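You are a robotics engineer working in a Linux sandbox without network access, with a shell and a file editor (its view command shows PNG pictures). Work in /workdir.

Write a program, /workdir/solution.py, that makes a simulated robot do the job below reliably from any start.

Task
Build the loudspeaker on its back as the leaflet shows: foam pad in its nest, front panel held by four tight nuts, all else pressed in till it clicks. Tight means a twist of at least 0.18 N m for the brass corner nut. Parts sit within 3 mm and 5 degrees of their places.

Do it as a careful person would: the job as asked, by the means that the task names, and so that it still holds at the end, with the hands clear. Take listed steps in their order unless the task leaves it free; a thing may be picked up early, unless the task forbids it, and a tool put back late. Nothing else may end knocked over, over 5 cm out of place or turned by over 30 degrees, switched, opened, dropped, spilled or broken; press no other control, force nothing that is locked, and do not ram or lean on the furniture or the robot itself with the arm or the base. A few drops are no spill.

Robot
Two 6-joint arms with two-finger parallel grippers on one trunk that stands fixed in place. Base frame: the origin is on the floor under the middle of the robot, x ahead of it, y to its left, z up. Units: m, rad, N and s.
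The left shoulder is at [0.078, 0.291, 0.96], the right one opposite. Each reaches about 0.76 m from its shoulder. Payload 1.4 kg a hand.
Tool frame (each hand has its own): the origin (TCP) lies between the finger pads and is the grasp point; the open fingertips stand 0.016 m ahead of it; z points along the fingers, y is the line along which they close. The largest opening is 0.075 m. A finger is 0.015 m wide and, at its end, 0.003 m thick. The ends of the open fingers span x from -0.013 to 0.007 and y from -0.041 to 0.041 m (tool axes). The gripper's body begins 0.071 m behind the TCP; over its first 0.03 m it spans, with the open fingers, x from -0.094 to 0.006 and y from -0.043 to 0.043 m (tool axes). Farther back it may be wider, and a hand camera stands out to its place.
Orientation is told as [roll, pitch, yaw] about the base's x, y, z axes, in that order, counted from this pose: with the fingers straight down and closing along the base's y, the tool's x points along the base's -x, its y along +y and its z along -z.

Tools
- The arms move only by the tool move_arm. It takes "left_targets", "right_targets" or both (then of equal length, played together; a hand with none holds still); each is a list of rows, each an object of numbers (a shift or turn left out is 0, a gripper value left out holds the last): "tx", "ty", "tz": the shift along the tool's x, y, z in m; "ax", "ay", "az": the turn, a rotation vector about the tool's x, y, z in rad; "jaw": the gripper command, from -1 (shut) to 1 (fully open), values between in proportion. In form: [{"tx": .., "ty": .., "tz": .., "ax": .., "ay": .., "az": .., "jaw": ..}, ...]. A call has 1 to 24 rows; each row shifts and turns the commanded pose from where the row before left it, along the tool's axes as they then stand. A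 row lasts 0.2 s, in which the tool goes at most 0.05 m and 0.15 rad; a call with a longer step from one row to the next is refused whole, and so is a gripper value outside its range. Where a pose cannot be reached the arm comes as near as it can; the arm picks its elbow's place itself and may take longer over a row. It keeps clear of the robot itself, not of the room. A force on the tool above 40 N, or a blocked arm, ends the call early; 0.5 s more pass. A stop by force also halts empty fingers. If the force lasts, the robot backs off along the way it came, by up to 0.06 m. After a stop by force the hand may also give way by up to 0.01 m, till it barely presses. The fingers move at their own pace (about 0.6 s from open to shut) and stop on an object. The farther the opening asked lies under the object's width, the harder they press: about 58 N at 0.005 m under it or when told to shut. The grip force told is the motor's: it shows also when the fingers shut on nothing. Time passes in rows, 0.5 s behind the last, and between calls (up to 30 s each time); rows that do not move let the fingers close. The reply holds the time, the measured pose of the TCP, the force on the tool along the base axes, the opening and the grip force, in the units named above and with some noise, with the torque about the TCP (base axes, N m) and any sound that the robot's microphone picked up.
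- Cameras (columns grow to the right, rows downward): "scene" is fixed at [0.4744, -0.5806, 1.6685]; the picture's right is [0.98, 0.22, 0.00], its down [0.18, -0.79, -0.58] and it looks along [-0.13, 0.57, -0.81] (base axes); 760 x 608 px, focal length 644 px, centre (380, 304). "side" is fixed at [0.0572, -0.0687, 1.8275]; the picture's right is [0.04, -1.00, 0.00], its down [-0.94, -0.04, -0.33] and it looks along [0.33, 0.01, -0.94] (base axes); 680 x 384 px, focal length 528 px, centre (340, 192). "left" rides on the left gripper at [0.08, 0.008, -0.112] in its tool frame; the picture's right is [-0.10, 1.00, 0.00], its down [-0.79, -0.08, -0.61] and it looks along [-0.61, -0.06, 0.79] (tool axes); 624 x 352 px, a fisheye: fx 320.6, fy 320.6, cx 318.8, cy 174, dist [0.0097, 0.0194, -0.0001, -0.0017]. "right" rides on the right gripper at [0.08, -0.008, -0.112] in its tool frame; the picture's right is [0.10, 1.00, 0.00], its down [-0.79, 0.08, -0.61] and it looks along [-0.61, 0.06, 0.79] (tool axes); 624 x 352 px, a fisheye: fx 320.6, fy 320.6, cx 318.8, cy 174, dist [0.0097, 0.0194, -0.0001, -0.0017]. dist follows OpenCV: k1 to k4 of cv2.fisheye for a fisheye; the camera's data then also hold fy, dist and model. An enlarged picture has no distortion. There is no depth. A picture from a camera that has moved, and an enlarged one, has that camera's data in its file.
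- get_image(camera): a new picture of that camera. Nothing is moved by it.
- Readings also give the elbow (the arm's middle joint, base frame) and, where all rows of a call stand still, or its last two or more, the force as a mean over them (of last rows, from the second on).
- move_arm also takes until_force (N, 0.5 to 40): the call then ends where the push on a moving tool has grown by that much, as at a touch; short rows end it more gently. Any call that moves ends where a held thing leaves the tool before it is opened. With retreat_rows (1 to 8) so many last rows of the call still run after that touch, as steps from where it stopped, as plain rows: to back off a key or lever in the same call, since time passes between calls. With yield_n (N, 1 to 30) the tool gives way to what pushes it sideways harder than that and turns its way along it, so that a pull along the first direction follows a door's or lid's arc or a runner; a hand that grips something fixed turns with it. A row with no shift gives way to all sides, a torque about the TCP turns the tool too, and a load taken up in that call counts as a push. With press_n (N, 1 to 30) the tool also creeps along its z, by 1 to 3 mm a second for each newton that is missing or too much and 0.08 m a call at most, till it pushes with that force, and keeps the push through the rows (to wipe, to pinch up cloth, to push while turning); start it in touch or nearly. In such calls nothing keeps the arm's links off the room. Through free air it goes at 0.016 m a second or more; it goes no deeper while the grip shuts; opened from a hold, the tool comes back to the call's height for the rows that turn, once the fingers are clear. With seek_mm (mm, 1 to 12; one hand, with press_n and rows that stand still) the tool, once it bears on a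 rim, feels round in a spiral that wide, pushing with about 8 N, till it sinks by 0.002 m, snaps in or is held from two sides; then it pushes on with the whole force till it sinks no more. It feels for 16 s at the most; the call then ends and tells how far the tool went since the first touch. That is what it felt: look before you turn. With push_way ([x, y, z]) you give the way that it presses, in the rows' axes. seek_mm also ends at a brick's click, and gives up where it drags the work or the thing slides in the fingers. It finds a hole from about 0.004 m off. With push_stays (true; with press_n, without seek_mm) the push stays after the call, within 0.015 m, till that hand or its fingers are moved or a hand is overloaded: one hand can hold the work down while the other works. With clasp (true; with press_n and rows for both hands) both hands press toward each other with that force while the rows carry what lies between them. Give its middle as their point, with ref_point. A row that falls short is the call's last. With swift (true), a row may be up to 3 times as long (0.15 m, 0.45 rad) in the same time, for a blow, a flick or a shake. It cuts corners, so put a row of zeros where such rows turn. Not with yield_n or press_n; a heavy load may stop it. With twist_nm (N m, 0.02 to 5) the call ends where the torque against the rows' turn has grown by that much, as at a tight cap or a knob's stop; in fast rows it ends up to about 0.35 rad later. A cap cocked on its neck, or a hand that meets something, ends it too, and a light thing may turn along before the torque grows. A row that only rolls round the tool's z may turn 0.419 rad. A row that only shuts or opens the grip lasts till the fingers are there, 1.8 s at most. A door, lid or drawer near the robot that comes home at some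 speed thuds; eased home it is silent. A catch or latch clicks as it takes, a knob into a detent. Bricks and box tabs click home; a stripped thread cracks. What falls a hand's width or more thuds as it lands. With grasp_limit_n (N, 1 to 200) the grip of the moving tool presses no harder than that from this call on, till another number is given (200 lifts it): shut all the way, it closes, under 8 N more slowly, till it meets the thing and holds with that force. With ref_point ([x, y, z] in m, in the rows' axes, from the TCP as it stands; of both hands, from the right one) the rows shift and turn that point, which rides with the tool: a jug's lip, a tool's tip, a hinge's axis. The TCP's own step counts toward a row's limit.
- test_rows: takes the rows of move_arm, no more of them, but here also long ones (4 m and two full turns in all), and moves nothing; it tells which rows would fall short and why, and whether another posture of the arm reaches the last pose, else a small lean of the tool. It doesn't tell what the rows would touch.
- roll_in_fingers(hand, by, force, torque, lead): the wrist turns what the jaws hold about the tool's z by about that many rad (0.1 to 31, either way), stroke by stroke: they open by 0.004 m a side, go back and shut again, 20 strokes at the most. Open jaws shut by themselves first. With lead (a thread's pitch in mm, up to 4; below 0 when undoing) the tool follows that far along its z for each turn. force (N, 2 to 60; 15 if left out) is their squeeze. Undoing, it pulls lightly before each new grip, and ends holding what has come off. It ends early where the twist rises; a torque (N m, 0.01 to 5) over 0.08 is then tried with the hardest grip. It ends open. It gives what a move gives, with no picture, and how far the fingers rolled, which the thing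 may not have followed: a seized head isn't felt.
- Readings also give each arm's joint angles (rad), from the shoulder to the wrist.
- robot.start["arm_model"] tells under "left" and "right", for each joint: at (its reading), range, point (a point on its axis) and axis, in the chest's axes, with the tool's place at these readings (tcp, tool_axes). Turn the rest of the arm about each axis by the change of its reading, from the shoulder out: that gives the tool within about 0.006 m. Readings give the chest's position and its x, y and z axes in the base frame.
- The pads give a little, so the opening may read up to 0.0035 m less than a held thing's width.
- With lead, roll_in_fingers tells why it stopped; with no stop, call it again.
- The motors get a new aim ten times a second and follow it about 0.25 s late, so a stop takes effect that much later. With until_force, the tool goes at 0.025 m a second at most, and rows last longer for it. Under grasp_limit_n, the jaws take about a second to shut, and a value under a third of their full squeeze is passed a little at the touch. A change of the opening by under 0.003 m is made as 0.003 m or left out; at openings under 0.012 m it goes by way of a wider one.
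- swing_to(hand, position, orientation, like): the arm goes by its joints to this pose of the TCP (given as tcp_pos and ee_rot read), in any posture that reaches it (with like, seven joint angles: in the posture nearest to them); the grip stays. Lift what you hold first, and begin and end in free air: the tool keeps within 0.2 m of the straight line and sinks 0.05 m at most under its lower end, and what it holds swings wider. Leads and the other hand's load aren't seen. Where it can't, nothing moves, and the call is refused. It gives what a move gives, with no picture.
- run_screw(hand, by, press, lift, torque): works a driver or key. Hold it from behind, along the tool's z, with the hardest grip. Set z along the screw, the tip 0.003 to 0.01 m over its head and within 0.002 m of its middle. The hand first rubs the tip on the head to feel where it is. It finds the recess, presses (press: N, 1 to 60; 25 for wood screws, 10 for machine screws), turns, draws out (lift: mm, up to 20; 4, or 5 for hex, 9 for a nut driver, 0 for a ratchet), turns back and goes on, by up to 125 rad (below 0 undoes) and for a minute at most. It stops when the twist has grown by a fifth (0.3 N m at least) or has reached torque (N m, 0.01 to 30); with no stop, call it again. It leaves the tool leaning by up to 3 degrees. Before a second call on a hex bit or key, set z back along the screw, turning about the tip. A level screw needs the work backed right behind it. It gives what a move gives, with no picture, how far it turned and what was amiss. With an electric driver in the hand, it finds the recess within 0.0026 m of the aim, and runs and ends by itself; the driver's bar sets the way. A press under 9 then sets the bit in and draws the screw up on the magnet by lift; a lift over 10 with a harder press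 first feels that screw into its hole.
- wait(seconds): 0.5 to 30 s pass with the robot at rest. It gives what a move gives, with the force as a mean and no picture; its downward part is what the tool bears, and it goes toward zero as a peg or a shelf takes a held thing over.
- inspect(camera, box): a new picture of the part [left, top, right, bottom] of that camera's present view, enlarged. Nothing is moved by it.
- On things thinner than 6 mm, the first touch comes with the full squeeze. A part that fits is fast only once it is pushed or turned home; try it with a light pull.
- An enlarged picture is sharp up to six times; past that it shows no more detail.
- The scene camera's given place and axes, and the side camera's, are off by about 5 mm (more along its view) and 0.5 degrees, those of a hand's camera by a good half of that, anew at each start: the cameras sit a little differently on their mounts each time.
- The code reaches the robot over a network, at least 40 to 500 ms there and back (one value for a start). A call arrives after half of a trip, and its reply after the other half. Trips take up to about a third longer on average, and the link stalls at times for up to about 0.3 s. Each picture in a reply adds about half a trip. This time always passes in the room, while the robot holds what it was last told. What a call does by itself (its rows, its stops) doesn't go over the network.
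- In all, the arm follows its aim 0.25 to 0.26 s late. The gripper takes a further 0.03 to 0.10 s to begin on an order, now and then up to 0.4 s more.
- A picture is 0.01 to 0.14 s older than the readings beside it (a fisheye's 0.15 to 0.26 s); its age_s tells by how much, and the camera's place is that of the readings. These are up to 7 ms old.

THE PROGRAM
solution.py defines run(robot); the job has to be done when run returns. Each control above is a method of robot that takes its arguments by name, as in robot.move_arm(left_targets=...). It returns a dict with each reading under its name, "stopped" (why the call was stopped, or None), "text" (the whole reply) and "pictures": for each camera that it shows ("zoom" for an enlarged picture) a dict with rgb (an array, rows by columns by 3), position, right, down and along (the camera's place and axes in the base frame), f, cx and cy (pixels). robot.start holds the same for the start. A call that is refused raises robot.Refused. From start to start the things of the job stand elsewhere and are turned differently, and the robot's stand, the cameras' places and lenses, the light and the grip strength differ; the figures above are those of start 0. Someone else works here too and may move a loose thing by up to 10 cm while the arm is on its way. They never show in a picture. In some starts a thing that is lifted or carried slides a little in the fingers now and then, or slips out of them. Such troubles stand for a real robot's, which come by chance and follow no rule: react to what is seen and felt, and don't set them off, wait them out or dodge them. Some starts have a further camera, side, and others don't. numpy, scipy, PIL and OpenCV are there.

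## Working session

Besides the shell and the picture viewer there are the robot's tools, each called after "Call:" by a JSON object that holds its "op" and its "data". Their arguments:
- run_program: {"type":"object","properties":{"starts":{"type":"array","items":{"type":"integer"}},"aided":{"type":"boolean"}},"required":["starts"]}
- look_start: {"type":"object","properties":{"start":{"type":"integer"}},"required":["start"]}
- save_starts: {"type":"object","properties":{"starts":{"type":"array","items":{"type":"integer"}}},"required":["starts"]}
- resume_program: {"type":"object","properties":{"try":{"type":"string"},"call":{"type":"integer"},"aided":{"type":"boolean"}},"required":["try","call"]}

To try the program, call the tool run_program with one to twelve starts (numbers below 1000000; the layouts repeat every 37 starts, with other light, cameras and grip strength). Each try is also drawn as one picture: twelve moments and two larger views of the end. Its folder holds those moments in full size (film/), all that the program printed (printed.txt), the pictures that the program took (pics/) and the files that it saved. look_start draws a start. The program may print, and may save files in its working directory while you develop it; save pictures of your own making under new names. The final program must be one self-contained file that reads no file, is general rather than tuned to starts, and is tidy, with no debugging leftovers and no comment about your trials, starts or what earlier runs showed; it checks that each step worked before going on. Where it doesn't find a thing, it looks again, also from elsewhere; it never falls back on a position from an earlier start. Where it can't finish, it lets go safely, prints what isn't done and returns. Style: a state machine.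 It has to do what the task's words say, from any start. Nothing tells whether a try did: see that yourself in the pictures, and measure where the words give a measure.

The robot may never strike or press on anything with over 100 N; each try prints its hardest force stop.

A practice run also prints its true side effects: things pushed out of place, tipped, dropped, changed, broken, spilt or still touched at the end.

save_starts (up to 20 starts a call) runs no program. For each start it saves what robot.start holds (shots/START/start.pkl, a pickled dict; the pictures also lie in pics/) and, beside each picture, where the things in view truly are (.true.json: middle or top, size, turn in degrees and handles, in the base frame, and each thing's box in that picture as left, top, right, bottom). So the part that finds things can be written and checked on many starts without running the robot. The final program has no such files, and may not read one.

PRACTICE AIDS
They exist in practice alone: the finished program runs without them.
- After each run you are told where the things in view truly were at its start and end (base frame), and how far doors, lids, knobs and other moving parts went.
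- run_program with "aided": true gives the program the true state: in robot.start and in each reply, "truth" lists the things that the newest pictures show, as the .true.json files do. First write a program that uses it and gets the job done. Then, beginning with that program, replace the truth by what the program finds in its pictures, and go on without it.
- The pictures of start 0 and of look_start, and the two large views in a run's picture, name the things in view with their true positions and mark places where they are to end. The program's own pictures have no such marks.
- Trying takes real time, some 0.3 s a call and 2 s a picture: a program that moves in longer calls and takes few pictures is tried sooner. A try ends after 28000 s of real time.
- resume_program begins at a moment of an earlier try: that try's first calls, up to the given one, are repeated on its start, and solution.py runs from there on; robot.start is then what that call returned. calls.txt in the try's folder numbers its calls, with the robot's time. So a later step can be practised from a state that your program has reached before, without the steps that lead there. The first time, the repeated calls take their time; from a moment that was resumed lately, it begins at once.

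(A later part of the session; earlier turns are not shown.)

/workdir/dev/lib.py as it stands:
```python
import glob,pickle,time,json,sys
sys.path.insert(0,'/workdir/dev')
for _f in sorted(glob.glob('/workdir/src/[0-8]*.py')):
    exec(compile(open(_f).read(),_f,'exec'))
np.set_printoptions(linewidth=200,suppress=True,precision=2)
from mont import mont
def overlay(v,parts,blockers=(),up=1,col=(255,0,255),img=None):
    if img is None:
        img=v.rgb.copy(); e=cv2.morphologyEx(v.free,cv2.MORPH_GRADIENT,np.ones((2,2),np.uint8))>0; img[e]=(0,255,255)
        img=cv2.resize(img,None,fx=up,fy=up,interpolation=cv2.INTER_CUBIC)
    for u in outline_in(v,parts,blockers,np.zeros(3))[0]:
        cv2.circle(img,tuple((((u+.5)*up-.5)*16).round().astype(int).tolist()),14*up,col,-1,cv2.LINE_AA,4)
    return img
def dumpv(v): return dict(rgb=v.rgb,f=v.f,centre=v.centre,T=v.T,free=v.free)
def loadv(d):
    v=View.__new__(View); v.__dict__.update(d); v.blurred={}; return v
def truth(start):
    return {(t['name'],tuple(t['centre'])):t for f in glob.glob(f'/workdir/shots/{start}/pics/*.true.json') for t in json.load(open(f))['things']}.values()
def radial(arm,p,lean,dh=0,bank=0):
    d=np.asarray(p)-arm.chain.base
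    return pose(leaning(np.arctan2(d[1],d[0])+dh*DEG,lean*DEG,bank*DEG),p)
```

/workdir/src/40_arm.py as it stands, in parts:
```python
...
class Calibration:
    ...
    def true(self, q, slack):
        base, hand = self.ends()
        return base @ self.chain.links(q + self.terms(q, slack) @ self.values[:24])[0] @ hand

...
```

```bash
cd /workdir && cat src/40_arm*
```

```text
# ---------------------------------------------------------------- one arm

JOINTS = [0, 1, 3, 4, 5, 6]
SQUARE = np.array([0, 0, np.pi / 2, 0, np.pi / 2, 0])
STIFFNESS = np.array([80.0, 80, 80, 10, 10, 10])
LINK_MASS = np.array([1.3, 0.9, 0.45, 0.4, 0.7])
MAX_OPENING = 0.075
# Calibration: joint zeros, sag, backlash, shift and tilt of the base, shift and tilt of the hand.
CAL_SPREAD = np.r_[[.02, .02, .02, .04, .05, .06], [1e-6, 1e-3, 3e-3, 6e-3, 8e-3, 1e-6], [1e-6] * 3, .012, 1e-6, 1e-6,
                   [7e-4] * 6, [.012] * 3, [.015] * 2, [.004] * 3, [.004] * 2]
CAL_USUAL = np.r_[[0] * 6, [0, 1e-3, 2e-3, 5e-3, 5e-3, 0], [0] * 3, .008, 0, 0,
                  [-2.2e-3, -1.3e-3, -2e-4, -4e-4, -1.5e-3, -1.2e-3], [0] * 10]


class Chain:
    """The kinematics of an arm as its readings tell them."""

    def __init__(self, start, side):
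        model = start["arm_model"][side]
        chest = np.array(start["chest position"])
        self.range = np.array(model["range"])[JOINTS]
        self.zero = np.array(model["at"])[JOINTS]
        self.points = np.array(model["point"])[JOINTS] + chest
        self.axes = unit(np.array(model["axis"])[JOINTS])
        u, _, vt = np.linalg.svd(np.array(model["tool_axes"]).T)
        self.tool = pose(u @ vt, np.array(model["tcp"]) + chest)
        self.tool, self.points, self.axes = self.links(SQUARE)
        self.zero = SQUARE
        self.sense = np.sign((self.axes * [Z, Y, Y, Y, Z, X]).sum(1))
        self.base, self.shoulder, elbow, pitch = self.points[:4]
        wrist = np.r_[self.points[4, :2], self.points[5, 2]]
        self.wrist_in_tool = moved(inv(self.tool), wrist)
        self.lengths = [np.linalg.norm(d) for d in (elbow - self.shoulder, pitch - elbow, wrist - pitch)]
        self.crook = np.arctan2(*(pitch - elbow)[[0, 2]])

    def links(self, q):
        """The tool's pose, and a point on each joint's axis with that axis."""
        R, p, points, axes = np.eye(3), np.zeros(3), np.empty((6, 3)), np.empty((6, 3))
        for i in range(6):
            points[i], axes[i] = R @ self.points[i] + p, R @ self.axes[i]
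            R = R @ turn(self.axes[i] * (q[i] - self.zero[i]))
            p = points[i] - R @ self.points[i]
        return pose(R, p) @ self.tool, points, axes

    def jacobian(self, q):
        T, points, axes = self.links(q)
        return T, np.vstack([np.cross(axes, T[:3, 3] - points).T, axes.T])

    def solve(self, T):
        """Joint angles for many poses at once, and how far they stay inside the arm's limits (rad)."""
        upper, fore, neck = self.lengths
        w = T[..., :3, :3] @ self.wrist_in_tool + T[..., :3, 3] - self.base
        a1 = np.arctan2(w[..., 1], w[..., 0])
        M = turn(np.multiply.outer(-a1, Z)) @ T[..., :3, :3] @ self.tool[:3, :3].T
        pitch = np.arctan2(-M[..., 2, 0], M[..., 0, 0])
        r = np.hypot(w[..., 0], w[..., 1]) - (self.shoulder - self.base)[0] - neck * np.cos(pitch)
        h = w[..., 2] - (self.shoulder - self.base)[2] + neck * np.sin(pitch)
        c = (r * r + h * h - upper ** 2 - fore ** 2) / (2 * upper * fore)
        bend = np.arccos(np.clip(c, -1, 1))
        a2 = np.arctan2(r, h) - np.arctan2(fore * np.sin(bend), upper + fore * np.cos(bend))
        a3 = bend - self.crook
        q = SQUARE + self.sense * np.stack([a1, a2, a3, wrap(pitch - a2 - a3), np.arcsin(np.clip(M[..., 1, 0], -1, 1)),
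                                            np.arctan2(-M[..., 1, 2], M[..., 1, 1])], -1)
        room = np.minimum(q - self.range[:, 0], self.range[:, 1] - q)
        room[..., 2] = np.minimum(room[..., 2], bend - 0.3 - 3 * np.maximum(c - 1, 0))
        room[..., 4] -= 0.25
        return q, room.min(-1)

    def exact(self, T):
        q = self.solve(T)[0]
        C, J = self.jacobian(q)
        return q + np.linalg.solve(J.T @ J + 1e-6 * np.eye(6), J.T @ gap(C, T))

    def weight(self, q, load):
        """The torque that the arm's own weight and a load (N) put on each joint."""
        T, p, axes = self.links(q)
        middles = np.array([(p[1] + p[2]) / 2, (p[2] + p[3]) / 2, p[4], p[5], moved(T, [-0.044, 0, -0.09]), T[:3, 3]])
        weights = np.r_[9.81 * LINK_MASS, load]
        levers = np.array([weights[max(i - 1, 0):] @ (middles[max(i - 1, 0):] - p[i]) for i in range(6)])
        return levers[:, 0] * axes[:, 1] - levers[:, 1] * axes[:, 0]


class Calibration:
    """Where the hand truly is at given joint readings, learnt from what its camera sees."""

    def __init__(self, chain):
        self.chain, self.values, self.seen = chain, CAL_USUAL.copy(), []
        self.cov, self.load = np.diag(CAL_SPREAD ** 2), 0.0

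    def terms(self, q, slack):
        torque = self.chain.weight(q, self.load)
        return np.hstack([np.eye(6), np.diag(torque), np.diag(np.tanh(torque / 0.03)), np.diag(slack)])

    def ends(self):
        v = self.values
        R = turn(np.r_[v[27:29], 0])
        base = pose(R, v[24:27] + self.chain.shoulder - R @ self.chain.shoulder)
        return base, pose(turn(np.r_[v[32:34], 0]), v[29:32])

    def true(self, q, slack):
        base, hand = self.ends()
        return base @ self.chain.links(q + self.terms(q, slack) @ self.values[:24])[0] @ hand

    def rough_joints(self, T):
        """Joint readings for many true poses, sag and backlash left out, with the room to the limits."""
        base, hand = self.ends()
        q, room = self.chain.solve(inv(base) @ T @ inv(hand))
        q = q - self.values[:6]
        return q, np.minimum(room, np.minimum(q - self.chain.range[:, 0], self.chain.range[:, 1] - q).min(-1))

    def joints(self, T, slack):
        base, hand = self.ends()
        true = q = self.chain.exact(inv(base) @ T @ inv(hand))
        for _ in range(2):
            q = true - self.terms(q, slack) @ self.values[:24]
        return q

    def slopes(self, q, slack):
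        T, J = self.chain.jacobian(q + self.values[:6])
        lever = T[:3, 3] - self.chain.shoulder
        return np.c_[J @ self.terms(q, slack), np.eye(6)[:, :3], np.r_[np.cross(X, lever), X], np.r_[np.cross(Y, lever), Y],
                     np.r_[T[:3, :3], np.zeros((3, 3))], np.r_[np.zeros((3, 2)), T[:3, :2]]]

    def doubt(self, q, slack):
        """Covariance of the hand's true pose."""
        A = self.slopes(q, slack)
        return A @ self.cov @ A.T + np.diag([5e-4] * 3 + [2e-3] * 3) ** 2

    def learn(self, q, slack, T, cov):
        self.seen.append((q, slack, T, np.linalg.inv(cov + np.diag([3e-4] * 3 + [1.2e-3] * 3) ** 2)))
        for rounds in range(4):
            H = np.diag(CAL_SPREAD ** -2.0)
            g = H @ (CAL_USUAL - self.values)
            for q, slack, T, W in self.seen:
                A, e = self.slopes(q, slack), gap(self.true(q, slack), T)
                W = W / (1 + (e @ W @ e / 25 if rounds else 0))
                H, g = H + A.T @ W @ A, g + A.T @ W @ e
            self.cov = np.linalg.inv(H)
            self.values = self.values + self.cov @ g


class Link:
    """Calls the robot's controls and counts the clicks that its microphone picks up."""

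    def __init__(self, robot):
        self.robot, self.start, self.clicks = robot, robot.start, 0

    def __call__(self, control, **arguments):
        try:
            reply = getattr(self.robot, control)(**arguments)
        except self.robot.Refused as refusal:
            raise Stopped(str(refusal)) from None
        self.clicks += any(line.startswith("heard") and ("snap" in line or "click" in line)
                           for line in reply["text"].splitlines())
        return reply


# A moving joint trails its command by its sag plus or minus its play (rad); both are learnt on the way.
USUAL_SAG = np.array([0, -3.5, -3, 0, 0, 0]) * 1e-3
USUAL_PLAY = np.array([7.5, 25, 14, 16, 12.5, 13]) * 1e-3
WRIST_LAG = np.array([0, 0, 0, 0.45, 0.45, 0.45])
LIFT, FINE_JOINTS = 1, [1, 3, 4, 5]
STILL = np.zeros(6)
ZOOMS = {"wide": 210, "normal": 160, "close": 100}


def jaw(opening):
    return float(np.clip(2 * opening / MAX_OPENING - 1, -1, 1))


class Arm:
    """Moves one arm by its joints, allowing for their friction, and takes pictures with its camera."""

    def __init__(self, link, side):
        self.link, self.side, self.sign = link, side, 1 if side == "left" else -1
        self.chain = Chain(link.start, side)
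        self.calibration = Calibration(self.chain)
        self.q = None
        self.read(link.start)
        self.aim, self.way, self.adrift = self.q.copy(), STILL, True
        self.sag, self.play_width = USUAL_SAG.copy(), USUAL_PLAY.copy()
        picture = link.start["pictures"][side]
        self.camera = inv(self.reading) @ View(picture).T
        self.lens = picture["f"], picture["cx"], picture["cy"], np.array(picture["rgb"].shape[1::-1])
        self.grip_frame, self.finger_doubt, self.barred = np.eye(4), 6.0, []
        self.held, self.H = None, None

    def read(self, reply):
        side = self.side
        self.reading = pose(Rotation.from_euler("xyz", reply[f"{side}_ee_rot"]).as_matrix() @ FINGERS_DOWN,
                            reply[f"{side}_tcp_pos"])
        before, self.q = self.q, self.chain.exact(self.reading)
        if before is not None:
            pulled = self.aim - self.q - self.lead(STILL)
            self.way = np.where((np.abs(self.q - before) > 0.002) | (np.abs(pulled) > 0.7 * self.play_width),
                                np.sign(pulled), self.way)
        self.force, self.torque = np.array(reply[f"{side}_force"]), np.array(reply[f"{side}_ft_torque"])
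        self.opening = reply[f"{side}_gripper_width"]

    @property
    def T(self):
        """Where the hand truly is."""
        return self.calibration.true(self.q, self.way) @ self.grip_frame

    @property
    def eye(self):
        """The camera's place in the hand's axes."""
        return (inv(self.grip_frame) @ self.camera)[:3, 3]

    def hulls(self):
        """Boxes round the arm's links."""
        joints = np.vstack([self.chain.links(self.q)[1][1:], moved(self.T, [self.eye, -0.04 * (X + Z)])])
        cube = 0.05 * grid((-1, 1), (-1, 1), (-1, 1))
        return [np.vstack([a + cube, b + cube]) for a, b in zip(joints, joints[1:])]

    def joints(self, T, way=STILL):
        return self.calibration.joints(T @ inv(self.grip_frame), way)

    def rates(self, point):
        """How a point of the hand (tool axes) shifts and turns with each joint."""
        T, J = self.chain.jacobian(self.q)
        return np.vstack([J[:3] + np.cross(J[3:].T, T[:3, :3] @ point).T, J[3:]])

    def bearing(self, force, point=np.zeros(3)):
        """How far the commands must lead the joints for the hand to push with this force at this point."""
        return self.rates(point)[:3].T @ force / STIFFNESS

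    def lead(self, way):
        return self.sag + way * self.play_width + self.bearing(self.calibration.load * Z)

    def rows(self, aims, pace):
        """Rows for move_arm along straight lines in joint space, each with the aim that it ends at."""
        rows = []
        for last, aim in zip([self.aim] + aims, aims):
            count, size = 1, np.inf
            while size > pace:
                path = np.linspace(last, aim, count + 1)
                poses = np.array([self.chain.links(q)[0] for q in path])
                steps = inv(poses[:-1]) @ poses[1:]
                shifts, turns = steps[:, :3, 3], rotvec(steps[:, :3, :3])
                size = max(np.linalg.norm(shifts, axis=1).max() / 0.048, np.linalg.norm(turns, axis=1).max() / 0.145,
                           np.abs(aim - last).max() / count / 0.17)
                count = max(count + 1, int(count * size / pace))
            rows += [(q, dict(zip(("tx", "ty", "tz", "ax", "ay", "az"), values)))
                     for q, values in zip(path[1:], np.c_[shifts, turns].tolist())]
        return rows

    def send(self, rows, **options):
        for first in range(0, len(rows), 24):
            batch = rows[first:first + 24]
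            reply = self.link("move_arm", **{f"{self.side}_targets": [row for _, row in batch]}, **options)
            self.aim = batch[-1][0]
            self.read(reply)
            if reply["stopped"] or "out of reach" in reply["text"]:
                self.aim, self.adrift = self.q + self.lead(STILL), True
                raise Stopped(reply["stopped"]) if reply["stopped"] else OutOfReach("a pose is out of the arm's reach")

    def play(self, aims, rest=0, pace=1.0, opening=None, then=None, **options):
        """Commands the joints through the aims, then rests; the fingers go to `opening` at first and `then` in the rest."""
        rows = self.rows(list(aims) + [aims[-1]] * rest, pace)
        if opening is not None:
            rows[0][1]["jaw"] = jaw(opening)
        if then is not None:
            rows[-rest][1].update(jaw=jaw(then), tx=1e-5)
        self.send(rows, **options)

    def anchor(self):
        """Sets the command anew after a stop, in free air."""
        T = self.chain.links(self.aim)[0]
        angles = Rotation.from_matrix(T[:3, :3] @ FINGERS_DOWN).as_euler("xyz")
        self.read(self.link("swing_to", hand=self.side, position=T[:3, 3].tolist(), orientation=angles.tolist(),
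                            like=np.insert(self.aim, 2, 0).tolist()))
        self.adrift = False

    def follow(self, path, rest=2, pace=1.0, free=True, **options):
        """Takes the joints along a path, each command leading its joint by what friction holds back."""
        aims, way, run = [], STILL, STILL
        for last, q in zip([self.q] + list(path), path):
            step = q - last
            now = np.where(np.abs(step) > 0.0008, np.sign(step), way)
            run, way = np.abs(step) + run * (now == way), now
            if not aims:
                aims.append(last + self.lead(0.8 * way))
            aims.append(q + self.lead(way))
        self.play(aims, rest, pace, **options)
        if free and rest >= 2 and not self.adrift:
            miss = np.where(run > 0.012, np.clip(path[-1] - self.q, -0.015, 0.015), 0)
            self.sag = self.sag + 0.25 * miss + 0.05 * (USUAL_SAG - self.sag)
            self.play_width = np.clip(self.play_width + 0.12 * way * miss, 0.5 * USUAL_PLAY, 2 * USUAL_PLAY)

    def glide(self, T, **options):
        """Takes the hand to T on a straight line."""
        far = gap(self.T, T)
        count = int(max(np.linalg.norm(far[:3]) / 0.016, np.linalg.norm(far[3:]) / 0.08)) + 1
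        way = np.sign(self.joints(T) - self.q)
        self.follow([self.joints(P, way) for P in blend(self.T, T, np.arange(1, count + 1) / count)], **options)

    def sweep(self, poses, push=0.0):
        """Aims that take the hand briskly through the poses, pushing down with so many newtons."""
        path = np.array([self.joints(T) for T in poses])
        speeds = np.gradient(path, axis=0)
        ways = np.tanh(speeds / np.abs(speeds).max() / 0.015)
        speeds[[0, -1]] *= [[0.5], [0]]
        return [q + self.lead(way) + WRIST_LAG * speed + self.bearing(-Z * push) for q, way, speed in zip(path, ways, speeds)]

    def lifted(self, q, height):
        """The joints with the hand higher: straight up as far as the arm reaches, then by the shoulder alone."""
        T, heights = self.chain.links(q)[0], np.linspace(height, 0, 9)
        straight = heights[np.argmax(np.r_[self.chain.solve(shift(np.outer(heights[:-1], Z)) @ T)[1] > 0.02, True])]
        q = self.chain.exact(shift(0, 0, straight) @ T) if straight else q.copy()
        q[LIFT] += (height - straight) / self.chain.jacobian(q)[1][2, LIFT]
        return q

    def rise(self, height):
        self.follow([self.lifted(self.q, height * part) for part in (0.25, 0.5, 0.75, 1)], pace=0.5)
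        if self.adrift:
            self.anchor()

    def fine_step(self, point, move, angle):
        """The turns of the shoulder's lift and the wrist that shift a point of the hand and turn it about the upright."""
        rates, step = self.rates(point), np.zeros(6)
        if angle is None:
            step[FINE_JOINTS[:3]] = np.linalg.solve(rates[:3, FINE_JOINTS[:3]], move)
        else:
            step[FINE_JOINTS] = np.linalg.solve(rates[[0, 1, 2, 5]][:, FINE_JOINTS], np.r_[move, angle])
        return step, np.abs(step) * (np.linalg.norm(rates[:3], axis=0) + 0.1 * np.abs(rates[5]))

    def trim(self, point, goal, within, R=None, above=(0, 0), tries=6):
        """Brings a point of the hand (tool axes) to the goal and, if R is given, the hand to that heading.

        The point may stay within the heights `above` the goal, on the arc along which the shoulder will lower it.
        """
        extra, last = STILL, STILL
        for _ in range(tries):
            step, effect = self.fine_step(point, goal - moved(self.T, point), None if R is None else rotvec(R @ self.T[:3, :3].T)[2])
            rate = self.rates(point)[2, LIFT]
            height = -step[LIFT] * rate
            level = above[0] - 2 * within < height < above[1] + 2 * within
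            step[LIFT], effect[LIFT] = 0 if level else (np.mean(above) - height) / rate, 0 if level else np.inf
            if np.linalg.norm(effect) < within:
                return
            step *= effect > 0.5 * within
            extra = np.where(step * last > 0, extra + 0.7 * step, 0)
            aim = self.q + step + extra + self.lead(np.sign(step))
            self.play([(aim + self.q + self.lead(np.sign(step) * 0.5)) / 2, aim], rest=2)
            last = step

    def lower(self, point, depth):
        """Lowers the hand by the shoulder alone, which leaves the wrist at rest."""
        step = np.zeros(6)
        step[LIFT] = -depth / self.rates(point)[2, LIFT]
        self.follow([self.q + step], pace=0.1, free=False)

    def rub(self, point, move, angle, force, drag):
        """Slides a point of the hand sideways against a drag (N), while it bears down with a light force."""
        step = self.fine_step(point, move, angle)[0]
        step[LIFT] = 0
        way = np.sign(step)
        way[LIFT] = -np.sign(self.rates(point)[2, LIFT])
        base, pull = self.q + self.lead(way) + self.bearing(-Z * force, point), self.bearing(drag * unit(move), point)
        self.play([base + pull / 2 - 0.3 * np.sign(step) * self.play_width, base + pull + step / 2, base + pull + step], rest=1)

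    def push(self, point, force):
        """Pushes straight down at a point of the hand."""
        ahead = self.bearing(-Z * force, point)
        aim = self.q + ahead + self.lead(np.sign(ahead) * (np.abs(ahead) > 0.004))
        self.play([(self.aim + aim) / 2, aim], rest=1)

    def relax(self):
        self.play([self.q + self.lead(STILL)], rest=1, pace=0.3)

    def set_opening(self, opening, **options):
        self.play([self.aim], opening=opening, **options)

    def look(self, zoom="normal", at=None):
        """A picture from the hand's camera, centred on a point if one is given."""
        f, cx, cy, size = self.lens
        hand, middle = self.calibration.true(self.q, self.way), np.array([cx, cy])
        if at is not None:
            c = moved(inv(hand @ self.camera), at)
            middle = middle + f * unit(c[:2]) * np.arctan2(np.linalg.norm(c[:2]), c[2])
        half = np.array([ZOOMS[zoom], 60])
        middle = np.clip(middle, half, size - half)
        box = np.r_[middle - half, middle + half].round().astype(int).tolist()
        view = View(self.link("inspect", camera=self.side, box=box)["pictures"]["zoom"])
        view.in_hand = inv(self.reading) @ view.T
        view.T = hand @ view.in_hand
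        view.cover([moved(self.T, hull) for hull in hand_hulls(self.opening, self.finger_doubt)])
        return view

    def learn_from(self, view, landmarks):
        """Corrects the calibration, and the view's pose, by things whose places are known."""
        hand = self.calibration.true(self.q, self.way)
        twists = np.linalg.cholesky(self.calibration.doubt(self.q, self.way))
        found = fit_hard([view], landmarks, hand[:3, 3], twists)
        view.blurred.clear()
        if found.score < 0.6 or found.count < 50:
            return False
        self.calibration.learn(self.q, self.way, inv(found.move) @ hand, np.linalg.inv(found.information + np.eye(6)))
        view.T = inv(found.move) @ view.T
        return True

    def find_fingers(self, views):
        """Learns where the fingers are from views that show them open."""
        views = [copy(view) for view in views]
        for view in views:
            view.T, view.free, view.blurred = view.in_hand, np.ones_like(view.free), {}
        found = fit_hard(views, [(finger_shape(), np.eye(4))], np.zeros(3), spreads(np.eye(3) * 0.004, np.eye(3) * 0.003))
        if found.score > 0.5:
            self.grip_frame, self.finger_doubt = found.move, 1.5
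        return found.score > 0.5
```

```bash
cd /workdir && cat src/30_models* && cat dev/harness.py && ls runs | tail -15
```

```text
# ---------------------------------------------------------------- the things of the job (mm)

CORNERS = [(1, 1), (1, -1), (-1, -1), (-1, 1)]
BOARD_THICKNESS, FLOOR, RIM, FACE, STUD_TOP = 10.5, 10.0, 84.0, 93.0, 105.0
STUDS = [(97 * i, 57 * j) for i, j in CORNERS]
HOLES = [(-36, 0, 43), (70, 0, 16.5), (37, 44, 12.4), (37, -44, 12.4)]
BOARD_HALF, PANEL_REST = (150, 380), (0, 178, 14)


def board_shape():
    """The work board with its pegs and the rails under the panel; the origin is on its top."""
    s = Shape().rect((-146.7, -377), (146.7, 377), 0)
    for y in (-215, -270):
        s.cylinder(-28, y, 7, 0, 16)
    for x, half in ((-82, 62), (16, 62), (102, 32)):
        s.box((x - 5, PANEL_REST[1] - half, 0), (x + 5, PANEL_REST[1] + half, PANEL_REST[2]))
    return s


def leaflet_shape():
    """What the hands keep off behind the board, where the leaflet leans back."""
    s = Shape().box((270, -900, 0), (600, 900, 95))
    for x in range(153, 260, 15):
        s.box((x, -900, 0), (600, 160, np.clip(1.9 * (x - 140), 95, 275)))
    return s.box((270, -900, 0), (600, 160, 275))


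def trunk_shape():
    s = Shape().box((-50, -460, 845), (150, 460, 885))
    for y in (-300, 300):
        s.cylinder(60, y, 65, 885, 1050)
    return s


def cabinet_shape():
    s = Shape()
    s.rect((-109.8, -70), (109.8, 70), RIM).rect((-109.8, -70), (109.8, 70), 0).rect((-99.6, -59.6), (99.6, 59.6), RIM)
    s.box((-110, -70, 0), (110, 70, FLOOR)).circle(52, 16, FLOOR, 14.1).circle(52, -19, FLOOR, 7.6)
    for i in (1, -1):
        s.box((-109.8, 59.6 * i, 0), (109.8, 70 * i, RIM)).box((99.6 * i, -70, 0), (109.8 * i, 70, RIM))
    for i, j in CORNERS:
        s.line((109.8 * i, 70 * j, 0), (109.8 * i, 70 * j, RIM)).box((90 * i, 50 * j, 0), (100 * i, 60 * j, RIM))
        s.cylinder(97 * i, 57 * j, 3, RIM, STUD_TOP, "s")
        for grown in (0, 4):
            x, y, z = 52 + (22.8 + grown) * i, (35.7 + grown) * j, FLOOR + 6
            s.line((x, y, z), (x, 24.7 * j, z)).line((x, y, z), (52 + 11.8 * i, y, z))
    return s


def panel_shape():
    holes = HOLES + [(x, y, 3.25) for x, y in STUDS]
    s = Shape().box((-110, -70, 0), (110, 70, FACE - RIM), "t", holes)
    for x, y, r in holes:
        s.circle(x, y, FACE - RIM, r)
        if r > 10:
            s.circle(x, y, 0, r)
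    return s


def crossover_shape():
    s = Shape().box((-22, -35, 0), (22, 35, 3.7), "tsb").box((-20, -31.6, 3.7), (-14.1, -2.1, 8.5), "t")
    s.cylinder(0, 16, 14.1, 26, 28, "tb").cylinder(0, 16, 13.5, 5.7, 26, "s").cylinder(0, 16, 14.1, 3.7, 5.7)
    return s.cylinder(0, -19, 11, 3.7, 10, "tTs", 8.5)


def capacitor_shape():
    return Shape().cylinder(0, 0, 8, 0.6, 31.4, "s").cylinder(0, 0, 7.3, 0, 32, "tb")


def foam_shape():
    return Shape().box((-40.2, -25, 2), (40.2, 25, 24.2), "tsb").box((-37, -22, 0), (37, 22, 26))


def nut_shape():
    return Shape().cylinder(0, 0, 11.2, 0, 11, "tsbT", 3.3)


def tube_shape():
    s = Shape().cylinder(0, 0, 10.9, 0, 1.5, "bB", 9.4).cylinder(0, 0, 12.05, 1.5, 30, "s", 9.5)
    return s.cylinder(0, 0, 15, 30, 39, "tsbT", 9.5)


def tweeter_shape():
    s = Shape().cylinder(0, 0, 15, 0, 16, "sb").cylinder(0, 0, 22, 16, 24.2, "tsb")
    return s.circle(0, 0, 25.4, 11).cylinder(0, 0, 7, 24.2, 31)


def woofer_shape():
    s = Shape().cylinder(0, 0, 25.7, 0, 14, "sb").cylinder(0, 0, 28, 14, 30).cylinder(0, 0, 40, 34, 41)
    s.cylinder(0, 0, 50, 41.3, 44.3, "tbT", 41).circle(0, 0, 42, 34.4)
    return s.cylinder(0, 0, 11, 41.3, 55, "s").cylinder(0, 0, 7, 55, 64)


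def ring_shape():
    return Shape().cylinder(0, 0, 51, 0, 9, "tbTB", 42)


# A finger's cut at several depths: tool z, x of its slanting edge, thickness.
FINGER = np.array([(16, -7.5, 3), (2, -17, 5), (-11, -28, 7), (-25, -43, 12.5), (-38, -57, 18), (-48, -76, 24),
                   (-55, -97, 28), (-72, -97, 30)])


def finger_shape():
    """The outline of the open fingers as their own camera sees it, in tool axes."""
    outline = np.array([(-39.3, 39.4, -22.3), (-23, 37.8, -7), (-12.8, 37.5, 5.2), (-6.2, 37.5, 13.4), (6.5, 37.5, 16),
                        (6.5, 40.5, 16), (7, 42.6, 2.1), (7.5, 44.5, -11.1), (7.5, 50.2, -25.4), (7.5, 55.9, -38.6)])
    s = Shape()
    for points in (outline, outline * [1, -1, 1]):
            s.line(a, b)
    return s


def hand_hulls(opening, spare):
    """Convex pieces that hold the fingers and the gripper's body, in tool axes, grown by `spare` mm."""
    pieces = [[(x, side * (opening * 500 + y), z + spare * (z > 15)) for z, back, thick in pair
               for x in (back - spare, 7.5 + spare) for y in (-spare, thick + spare)]
              for side in (1, -1) for pair in zip(FINGER, FINGER[1:])]
    pieces.append([(x, y, z) for x in (-97, 10) for y in (-48, 48) for z in (-68 + spare, -100)])
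    return [np.array(piece) * MM for piece in pieces]


def hand_points(opening):
    """Points all over the hand and its camera, closest together at the fingertips, in tool axes."""
    points = []
    for z in (16, 12, 7, 1, -6, -14, -23, -34, -46, -55, -70):
        back, thick = (np.interp(-z, -FINGER[:, 0], FINGER[:, k]) for k in (1, 2))
        xs = np.linspace(back, 7, 3 + int(-back / 20))
        ys = (0, thick) if thick < 12 else (0, thick / 2, thick)
        points += [(x, side * (opening * 500 + y), z) for x in xs for y in ys for side in (1, -1)]
    points += [(x, y, -69) for x in np.linspace(-96, 9, 7) for y in np.linspace(-45, 45, 5)]
    points += [(x, y, z) for x, y in [(-96, -45), (-96, 0), (-96, 45), (10, -45), (10, 0), (10, 45)] for z in (-85, -103)]
    points += [p + (-44, 0, z) for p in 42 * around(8) for z in (-135, -175, -215)]
    points += [(x, y, z) for x, z in ((66, -117), (78, -108), (91, -100), (110, -126), (86, -145)) for y in (-24, 0, 24)]
    points += [(x, y, -118) for x in (15, 38) for y in (-14, 14)]
    return np.array(points) * MM
"""dev wrapper: logs, overlays, checkpoints."""
import lib, traceback, os, io, resource
from lib import *
G=type('G',(),{})(); G.calls=0; G.time=0; G.truth=[]; G.n=0; G.b=None; G.f=None; G.notes=[]; G.cab=None; G.depth=0
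def log(*a):
    if G.f is None: G.f=open('log.txt','a')
    print(*a,file=G.f,flush=True)
def mm(v): return '['+' '.join('%.1f'%(x*1000) for x in v)+']'
def hl(T):
    h=np.degrees(np.arctan2(-T[0,1],T[1,1])); f=spin(-h*DEG)[:3,:3]@T[:3,2]; return '%.0f/%.0f/%.0f'%(h,np.degrees(np.arctan2(f[0],-f[2])),np.degrees(np.arcsin(T[2,1])))
def wrapm(cls,name):
    def deco(fn):
        old=getattr(cls,name); setattr(cls,name,lambda *a,**k: fn(old,*a,**k))
    return deco
def save(view,parts,tag,blockers=()):
    G.n+=1; cv2.imwrite('my%03d_%s.jpg'%(G.n,tag),overlay(view,parts,blockers)[...,::-1],[cv2.IMWRITE_JPEG_QUALITY,80])
    pickle.dump(dict(png=cv2.imencode('.jpg',view.rgb,[cv2.IMWRITE_JPEG_QUALITY,97])[1],free=cv2.imencode('.png',view.free)[1],f=view.f,centre=view.centre,T=view.T,things=[(t.kind.name,t.T,t.seated) for t in G.b.scene.things],board=G.b.scene.board,index=G.b.scene.things.index(G.b.thing) if G.b.thing in G.b.scene.things else -1,truth=G.truth),open('v%03d.pkl'%G.n,'wb'))
    return '#%d'%G.n
LONG={'foam':'pad','crossover':'crossover board'}
def true_of(thing):
    """truth of the thing, relative to the estimate (both relative to the cabinet)"""
    S=G.b.scene; c=[t for t in G.truth if t['name'].endswith(LONG.get(thing.kind.name,thing.kind.name))]
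    if not c or G.cab is None: return ''
    off=S.board[:3,3]-np.r_[G.cab0[:2],.7705]
    t=min(c,key=lambda t:np.linalg.norm(t['centre']+off-thing.middle))
    return 'err %s y%.0f t%s'%(mm(t['centre']+off-thing.middle),t['yaw'],t['tilt'])+(' at %s'%mm(np.array(t['centre'])-np.r_[G.cab['centre'][:2],.7705]) if G.state in('CHECK','SCREW','TIGHTEN','PRESS') else '')
@wrapm(Link,'__call__')
def _(old,self,control,**k):
    r=old(self,control,**k); G.calls+=1; G.time=r.get('time',G.time)
    if r.get('pictures') and 'truth' in r:
        G.truth=r['truth']; G.cab=([t for t in G.truth if 'cabinet' in t['name']] or [G.cab])[0]
    extra=[l for l in r['text'].split('\n') if not l.startswith(('left','right','chest','time'))] if control in('move_arm','swing_to','wait') else []
    if extra: log('      !',G.calls,' | '.join(extra)[:260])
    return r
@wrapm(Arm,'look')
def _(old,self,*a,**k):
    G.view=old(self,*a,**k); return G.view
@wrapm(Arm,'learn_from')
def _(old,self,view,marks):
    T=view.T; ok=old(self,view,marks); log('   cal',self.side,ok,mm(gap(T,view.T))); return ok
@wrapm(Arm,'find_fingers')
def _(old,self,views):
    ok=old(self,views); log('   fingers',self.side,ok,mm(gap(np.eye(4),self.grip_frame))); return ok
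@wrapm(Arm,'trim')
def _(old,self,point,goal,*a,**k):
    c=G.calls; e=moved(self.T,point)-goal; old(self,point,goal,*a,**k); log('   trim',hl(self.T),mm(e),'->',mm(moved(self.T,point)-goal),G.calls-c,'calls')
def rel(arm,point): return mm(moved(arm.T,point)-G.seat[:3,3])
@wrapm(Arm,'lower')
def _(old,self,point,depth): old(self,point,depth); log('   lower',rel(self,point))
@wrapm(Arm,'rub')
def _(old,self,point,move,angle,force,drag):
    p=moved(self.T,point); old(self,point,move,angle,force,drag); log('   rub',mm(p+move-G.seat[:3,3]),'d%.1f'%drag,'->',rel(self,point),'Fz',self.force[2])
@wrapm(Arm,'push')
def _(old,self,point,force): old(self,point,force); log('   push',force,rel(self,point),self.force)
@wrapm(Arm,'set_opening')
def _(old,self,o,**k): old(self,o,**k); log('   jaw %.0f -> %.1f'%(o*1000,self.opening*1000))
@wrapm(Arm,'play')
def _(old,self,*a,**k):
    try: old(self,*a,**k)
    finally:
        if 'twist_nm' in k or 'then' in k: log('   %s'%('turn %.2f'%k['twist_nm'] if 'twist_nm' in k else 'back'),hl(self.T),rel(self,np.array([0,0,.011])),'w %.1f'%(self.opening*1000),'F',self.force,'Mz',self.torque[2],'lag',mm(self.aim-self.q))
def wrapf(name):
    def deco(fn):
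        old=getattr(lib,name); setattr(lib,name,lambda *a,**k: fn(old,*a,**k))
    return deco
@wrapf('fit')
def _(old,*a,**k): G.fit=old(*a,**k); return G.fit
@wrapf('find_board')
def _(old,*a): r=old(*a); log('   board %.2f'%r[0],None if r[1] is None else (r[1][:3,3]*1000,np.degrees(yaw_of(r[1])))); return r
@wrapf('search')
def _(old,views,scene,kind,*a):
    r=old(views,scene,kind,*a); log('   search',kind.name,len(views),*['%.2f%s'%(s,mm(moved(inv(scene.board)@T,kind.middle))) for T,s in r[:6]]); return r
@wrapf('likeness')
def _(old,*a): G.colour=old(*a); return G.colour
@wrapf('silver_end')
def _(old,*a): r=old(*a); log('   silver %.2f'%r); return r
@wrapf('track')
def _(old,view,thing,blockers,*a):
    r=old(view,thing,blockers,*a); G.track=r; return r
@wrapf('refine')
def _(old,*a,**k): G.refine=old(*a,**k); return G.refine
@wrapm(Bench,'note')
def _(old,self,thing,found,view):
    T=thing.T@shift(thing.kind.middle); ok=old(self,thing,found,view); d=gap(T,thing.T@shift(thing.kind.middle))
    log('   see',thing.kind.name,self.arm.side[0],hl(self.arm.T),'%.2f'%found.score,'moved',mm(d[:3]),'%.1fdeg'%np.degrees(np.linalg.norm(d[3:])),'tilt %.0f'%np.degrees(tilt_of(thing.T)),true_of(thing),save(view,[(thing.kind.shape,found.T)],thing.kind.name,self.scene.parts(thing))); return ok
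@wrapm(Bench,'sight_held')
def _(old,self,arm):
    H=arm.H@shift(arm.held.kind.middle); old(self,arm)
    if not arm.held.kind.soft: log('   held %.2f'%G.track.score,mm(gap(H,arm.H@shift(arm.held.kind.middle))),'w %.1f'%(arm.opening*1000),true_of(arm.held),save(G.view,[arm.held.part],'held'))
@wrapm(Bench,'sight_cabinet')
def _(old,self,arm,point):
    T0=self.scene.cabinet.T; parts=[t.part for t in self.scene.assembly]
    try: T=old(self,arm,point)
    except Trouble: log('   cabinet FAILED %.2f'%G.fit.score,save(G.view,parts,'cabfail')); raise
    m=T@inv(T0); log('   cabinet %.2f/%d'%(G.fit.score,G.fit.count),mm(moved(m,point)-point),mm(rotvec(m[:3,:3])),'total',mm(gap(self.scene.board,T)[[0,1,5]]),save(G.view,[(s,m@P) for s,P in parts],'cab',self.scene.parts(*self.scene.assembly))); return T
@wrapm(Builder,'sight_seat')
def _(old,self,arm): G.seat=old(self,arm); return G.seat
@wrapm(Builder,'sight_nut')
def _(old,self):
    new=self.step.stroke is None
    try: seat,h=old(self)
    except Lost: log('   nut FAILED %.2f'%G.refine.score,save(G.view,[self.thing.part],'nutfail')); raise
    k=self.step.stroke
    if new: log('   stroke',k.arm.side,np.degrees(k[1:]).round())
    log('   nut %.2f height %.1f'%(G.refine.score,h*1000),true_of(self.thing),save(G.view,[(self.thing.kind.shape,G.refine.T)],'nut')); return seat,h
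@wrapm(Builder,'work_in')
def _(old,self,seat,height):
    old(self,seat,height); log('   in',rel(self.move.arm,self.move.arm.H[:3,3]))
@wrapm(Builder,'plan')
def _(old,self):
    s=old(self); m=self.move
    if s is State.PICK: log('   plan',self.thing.kind.name,m.arm.side,'%.1f'%m.cost,'final' if self.final else 'relay to '+mm((inv(self.scene.board)@m.place.T)[:3,3]),hl(m.pick.T),hl(m.place.T),'G',mm(m.G[:3,3]),'open',mm([m.pick.opening,m.place.opening]))
    else: log('   plan failed',self.trouble); G.notes.append(self.step.name+':noway')
    return s
class Out(pickle.Pickler):
    def persistent_id(s,o):
        if o is G.b.bench.link: return 'link'
        if o is G.b.bench.fixed: return 'fixed'
        if o is G.b.bench.kinds: return 'kinds'
        if isinstance(o,Kind): return o.name
def checkpoint(state):
    if not os.path.exists('fixed.pkl'): pickle.dump(G.b.bench.fixed,open('fixed.pkl','wb'))
    t,G.b.trouble=G.b.trouble,G.b.trouble if isinstance(G.b.trouble,Trouble) else None
    open('index.txt','a').write('%.3f %s/ck%04d.pkl\n'%(G.time,os.getcwd(),G.calls))
    Out(open('ck%04d.pkl'%G.calls,'wb')).dump(dict(b=G.b,state=state.name,calls=G.calls,time=G.time,clicks=G.b.bench.link.clicks,cab0=G.cab0,cab=G.cab,n=G.n)); G.b.trouble=t
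def restore(path,robot):
    link=Link(robot) if robot else None; kinds=make_kinds(); u=pickle.Unpickler(open(path,'rb'))
    known=dict(kinds,link=link,kinds=kinds,fixed=pickle.load(open(os.path.dirname(path)+'/fixed.pkl','rb'))); u.persistent_load=known.get
    d=u.load(); G.b=d['b']; G.calls=d['calls']; G.time=d['time']; G.cab0=d['cab0']; G.cab=d['cab']; G.n=d['n']; G.seat=G.b.seat if G.b.steps and G.b.scene else np.eye(4); G.colour=[0]
    if link: link.clicks=d['clicks']
    return State[d['state']]
@wrapm(Builder,'enter')
def _(old,self,state):
    if G.stop(self,state): G.stop=lambda *a:False; state=State.FINISH
    G.state=state.name
    if state not in(State.CHOOSE,): log('%s %s c%d t%.0f'%(state.name,self.step.name if self.steps else '',G.calls,G.time))
    checkpoint(state)
    if state is State.SEARCH: G.notes.append(self.step.name+':search')
    try: return old(self,state)
    except Exception as e:
        log('   TROUBLE',repr(e) if isinstance(e,Trouble) else ' / '.join('%s:%d'%(f.name,f.lineno) for f in traceback.extract_tb(e.__traceback__) if 'harness' not in f.filename)+' '+repr(e)); G.notes.append('%s:%s:%s'%(self.step.name if self.steps else '',state.name,type(e).__name__))
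        if not isinstance(e,Trouble) or len(G.notes)>G.limit: G.stop=lambda *a:True
        raise
lib.print=log
def main(robot,skip=(),stop=lambda b,s:False,resume=None,limit=6):
    G.stop=stop; G.limit=limit
    if robot.start['time']>0:
        path=[l.split()[1] for f in glob.glob('/workdir/runs/%s*/index.txt'%resume) for l in open(f) if abs(float(l.split()[0])-robot.start['time'])<.011][-1]
        state=restore(path,robot); log('RESUMED',path)
    else:
        G.b=Builder(robot); state=State.SURVEY; G.cab=([t for t in robot.start.get('truth',[]) if 'cabinet' in t['name']] or [None])[0]; G.cab0=G.cab and G.cab['centre']; G.colour=[0]
    if skip:
        @wrapm(Builder,'choose')
        def _(old,self):
            while self.steps and self.step.name in skip: self.steps.pop(0)
            return old(self)
    G.b.run(state)
    print('left:',[s.name for s in G.b.steps],'t %.0f cpu %.0f mem %.0f'%(G.time,time.process_time(),resource.getrusage(0).ru_maxrss/1024),*G.notes[:12])
025_start2
025_start3
026_start2
026_start3
027_start3
028_start0
028_start1
028_start2
028_start3
028_start4
028_start5
028_start6
028_start7
028_start8
028_start9
```

```bash
cd /workdir && ls runs/028_start8 | head -30; ls runs/028_start8 | wc -l; ls runs/028_start8/film; ls view; sed -n 1,110p src/50_scene.py
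```

```text
calls.txt
ck0000.pkl
ck0052.pkl
ck0054.pkl
ck0063.pkl
ck0088.pkl
ck0091.pkl
ck0095.pkl
ck0104.pkl
ck0127.pkl
ck0132.pkl
ck0145.pkl
ck0148.pkl
ck0158.pkl
ck0175.pkl
ck0181.pkl
ck0191.pkl
ck0194.pkl
ck0206.pkl
ck0233.pkl
ck0239.pkl
ck0250.pkl
ck0254.pkl
ck0263.pkl
ck0291.pkl
ck0295.pkl
ck0302.pkl
ck0324.pkl
ck0329.pkl
ck0345.pkl
443
00_0s.png
01_52s.png
02_130s.png
03_182s.png
04_286s.png
05_449s.png
06_690s.png
07_902s.png
08_1111s.png
09_1306s.png
10_1608s.png
11_1896s.png
a.jpg
a.png
b.png
fs0.png
fs6.png
m.jpg
m.png


# ---------------------------------------------------------------- what stands where, and how to hold it

Grasps = namedtuple("Grasps", "G width cost")
Press = namedtuple("Press", "point opening")
PAD_POINTS = [(-1, 6), (-1, 10), (2, 12), (-4, 12)]
FINGERTIP = np.array([6.5, 0, 16]) * MM


def pinches(points, headings, leans, width, cost=0.0, lowest=-np.inf):
    """Tool poses that put a point of the pads on a point of the part; `lowest` bounds the fingertips from below."""
    rows = np.array([(*p, h, lean, *pad) for p in points for h in headings for lean in leans for pad in PAD_POINTS], float)
    R = leaning(*(rows[:, 3:5].T * DEG))
    p = rows[:, :3] - np.einsum("nij,nj->ni", R[..., [0, 2]], rows[:, 5:])
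    keep = (p[:, 2:] + R[:, 2, [0, 2]] @ np.array([(-6.5, 6.5), (14, 16)])).min(1) >= lowest
    return Grasps(pose(R, p * MM)[keep], np.full(keep.sum(), width * MM), cost + 0.06 * (rows[keep, 6] - 6))


def joined(*grasps):
    return Grasps(*(np.concatenate(column) for column in zip(*grasps)))


class Kind:
    """A sort of part. Lengths go in as mm.

    turns: it looks the same after 1/turns of a turn about its axis (0: after any turn)
    entry: how far above its seat it first meets it;  short: how far above its seat it is let go
    lying: the tilt of its axis when it lies on its side;  press: where and how fingertips can press it home
    """

    def __init__(self, name, shape, turns, grasps=None, entry=0.0, short=0.0, lying=0.0, weight=0.0, grip=200.0,
                 clicks=True, press=None):
        self.name, self.shape, self.turns, self.grasps = name, shape, turns, grasps
        self.entry, self.short, self.lying = entry * MM, short * MM, lying * DEG
        self.weight, self.grip, self.clicks, self.soft = weight, grip, clicks, grip < 10
        self.press = press and Press(np.array(press[0]) * MM, press[1] * MM)
        self.corners = shape.corners()
        self.middle = np.array([0, 0, self.corners[:, 2].max() / 2])
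        self.overturn = pose(turn(X * np.pi), 2 * self.middle)
        self.reach = np.linalg.norm(self.corners[:, :2], axis=1).max()
        self.size = np.linalg.norm(self.corners - self.middle, axis=1).max()
        self.zoom = "close" if self.size < 0.04 else "normal" if self.size < 0.1 else "wide"
        self.skin = np.vstack([self.corners] + [grid(*np.linspace(a[:2], b[:2], 9).T, a[2:])
                                                for solid, a, b, _ in shape.solids if solid == "box"])

    def spins(self):
        count = self.turns or 24
        return spin(np.arange(count) * 2 * np.pi / count)


def make_kinds():
    leans, any_lean = range(-35, 56, 5), range(-135, 136, 5)

    def on_axis(heights, width, leans=leans, **options):
        return pinches([(0, 0, z) for z in heights], (0,), leans, width, **options)

    web = np.degrees(np.arctan2(44, 73))
    panel = joined(
        pinches([(30, 0, 5)], (90, -90), leans, 46.5, lowest=-7),
        pinches([(-36, 56.5, 5), (-36, -56.5, 5)], (0, 180), leans, 27, 0.8, lowest=-7),
        pinches([(-94.5, 0, 5)], (90, -90), leans, 31, 3.0, lowest=-7),
        *(pinches([(13.6, 29.9 * j, 5)], (web * j + 90, web * j - 90), leans, 30, 0.4, lowest=-7) for j in (1, -1)))
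    crossover = pinches([(0, 16, 21)], range(0, 360, 10), leans, 28, lowest=11)
    foam = pinches([(x, 0, 17) for x in (-12, 0, 12)], (0, 180), leans, 50, lowest=8)
    tube = joined(on_axis((10, 16), 24, any_lean), on_axis((34,), 30, any_lean))
    ring = pinches([(0, 46.5 * j, z) for j in (1, -1) for z in (6.5, 8)], (0,), leans, 9, lowest=2)
    return {kind.name: kind for kind in (
        Kind("cabinet", cabinet_shape(), 1),
        Kind("crossover", crossover_shape(), 1, crossover, entry=6, weight=0.8, press=((0, 9, 28), 0)),
        Kind("capacitor", capacitor_shape(), 0, on_axis((10, 16, 21, 26), 16, any_lean), entry=6.3, lying=90,
             press=((0, 0, 32), 0)),
        Kind("foam", foam_shape(), 2, foam, entry=7, grip=6, clicks=False, press=((0, 0, 26), 25)),
        Kind("panel", panel_shape(), 1, panel, entry=STUD_TOP - RIM, weight=2.5, clicks=False, press=((25, 0, 9), 40)),
        Kind("nut", nut_shape(), 0, on_axis((7, 9), 22.5, lowest=2), entry=STUD_TOP - FACE, short=6, weight=0.3, grip=30,
             clicks=False),
        Kind("tube", tube_shape(), 0, tube, entry=30, short=12, lying=84.3, grip=30, press=((0, 0, 39), 21.5)),
        Kind("tweeter", tweeter_shape(), 0, on_axis((21, 23), 44, lowest=17), entry=15, weight=1.0, press=((0, 0, 25), 32)),
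        Kind("woofer", woofer_shape(), 0, on_axis((51, 54), 22, lowest=45.5), entry=41.3, weight=4.5, press=((0, 0, 65), 0)),
        Kind("ring", ring_shape(), 0, ring, entry=1, press=((46.5, 0, 9), 0)))}


# The leaflet's steps in their order: a kind of part and its seat in the cabinet (mm).
LEAFLET = ([("crossover", (52, 0, FLOOR)), ("capacitor", (52, -19, 13.7)), ("foam", (-45, 0, FLOOR)), ("panel", (0, 0, RIM))]
           + [("nut", (*STUDS[i], FACE)) for i in (2, 0, 3, 1)] + [("tube", (37, y, 63)) for y in (-44, 44)]
           + [("tweeter", (70, 0, 78)), ("woofer", (-36, 0, 51.7)), ("ring", (-36, 0, 96))])


class Thing:
    """A part on the table. `seated`: it has gone into the cabinet; `up`: the evidence that its top end is truly its top."""

    def __init__(self, kind, T, seated=False):
        self.kind, self.T, self.seated, self.up = kind, T, seated, 0.0
        self.failures = self.misses = 0

    @property
    def part(self):
        return self.kind.shape, self.T

    @property
    def middle(self):
        return moved(self.T, self.kind.middle)

    def update(self, T):
        """Takes a new pose; of those that look the same, the one nearest to the old."""
        if self.kind.name == "capacitor" and T[:3, 2] @ self.T[:3, 2] < 0:
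            T = T @ self.kind.overturn
        if self.kind.turns:
            self.T = max(T @ self.kind.spins(), key=lambda same: same[:3, 0] @ self.T[:3, 0])
        else:
```

```bash
cd /workdir && ls start0 start0/pics pics | head -60; grep -n "ring" -i runs/028_start8/printed.txt | head -20; python3 - <<'E'
import json,glob
for f in ['shots/8/pics/000_scene.true.json']:
    try:
        d=json.load(open(f))
        for t in (d if isinstance(d,list) else d.get('things',d)): print(t)
    except Exception as e: print(e, glob.glob('shots/8/*'),glob.glob('shots/8/pics/*'))
E
```

```text
pics:

start0:
pics

start0/pics:
000_left.json
000_left.png
000_right.json
000_right.png
000_scene.json
000_scene.png
000_side.json
000_side.png
1:left: ['ring'] t 1896 cpu 64 mem 191 ring:PRESS:Stopped ring:INSERT:Trouble ring:INSERT:Trouble ring:INSERT:Trouble ring:INSERT:Trouble ring:INSERT:Trouble
{'name': 'yellow foam pad', 'centre': [0.501, 0.419, 0.784], 'size': [0.05, 0.08, 0.026], 'yaw': -90.0, 'tilt': 0, 'foot_top_z': [0.771, 0.797], 'box': [502, 496, 554, 561]}
{'name': 'cream front panel', 'centre': [0.426, 0.272, 0.789], 'size': [0.14, 0.22, 0.009], 'yaw': -90.0, 'tilt': 0, 'foot_top_z': [0.785, 0.794], 'box': [383, 389, 520, 530]}
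{'name': 'green crossover board', 'centre': [0.304, 0.428, 0.785], 'size': [0.07, 0.044, 0.028], 'yaw': 158.0, 'tilt': 0, 'foot_top_z': [0.771, 0.799], 'box': [547, 382, 597, 433]}
{'name': 'blue capacitor', 'centre': [0.398, 0.459, 0.779], 'size': [0.016, 0.016, 0.032], 'yaw': -73.0, 'tilt': 90, 'foot_top_z': [0.771, 0.787], 'box': [562, 462, 586, 481]}
{'name': 'brass corner nut', 'centre': [0.321, -0.036, 0.776], 'size': [0.023, 0.023, 0.011], 'yaw': -90.0, 'tilt': 0, 'foot_top_z': [0.771, 0.782], 'box': [289, 301, 304, 317]}
{'name': 'brass corner nut', 'centre': [0.321, -0.094, 0.776], 'size': [0.023, 0.023, 0.011], 'yaw': -90.0, 'tilt': 0, 'foot_top_z': [0.771, 0.782], 'box': [257, 289, 272, 304]}
{'name': 'brass corner nut', 'centre': [0.321, -0.152, 0.776], 'size': [0.023, 0.023, 0.011], 'yaw': -90.0, 'tilt': 0, 'foot_top_z': [0.771, 0.782], 'box': [225, 276, 240, 291]}
{'name': 'brass corner nut', 'centre': [0.292, -0.211, 0.776], 'size': [0.023, 0.023, 0.011], 'yaw': -135.0, 'tilt': 0, 'foot_top_z': [0.771, 0.782], 'box': [201, 248, 216, 263]}
{'name': 'woofer', 'centre': [0.506, -0.066, 0.803], 'size': [0.1, 0.1, 0.065], 'yaw': -90.0, 'tilt': 0, 'foot_top_z': [0.771, 0.836], 'box': [192, 371, 259, 438]}
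{'name': 'silver trim ring', 'centre': [0.506, -0.206, 0.775], 'size': [0.102, 0.102, 0.009], 'yaw': -90.0, 'tilt': 0, 'foot_top_z': [0.771, 0.78], 'box': [118, 342, 184, 407]}
{'name': 'tweeter', 'centre': [0.461, -0.284, 0.786], 'size': [0.044, 0.044, 0.031], 'yaw': 11.0, 'tilt': 0, 'foot_top_z': [0.771, 0.802], 'box': [103, 315, 132, 343]}
{'name': 'grey port tube', 'centre': [0.393, -0.243, 0.785], 'size': [0.03, 0.03, 0.039], 'yaw': -91.0, 'tilt': 84, 'foot_top_z': [0.768, 0.802], 'box': [147, 290, 177, 313]}
{'name': 'grey port tube', 'centre': [0.355, -0.075, 0.785], 'size': [0.03, 0.03, 0.039], 'yaw': 96.0, 'tilt': 84, 'foot_top_z': [0.768, 0.802], 'box': [251, 306, 279, 328]}
{'name': 'speaker cabinet', 'centre': [0.426, 0.094, 0.823], 'size': [0.14, 0.22, 0.105], 'yaw': -90.0, 'tilt': 0, 'foot_top_z': [0.771, 0.876], 'box': [267, 306, 415, 483]}
{'name': 'speaker work board', 'centre': [0.426, 0.094, 0.773], 'size': [0.76, 0.3, 0.026], 'yaw': -90.0, 'tilt': 0, 'foot_top_z': [0.76, 0.786], 'box': [88, 234, 604, 592]}
```

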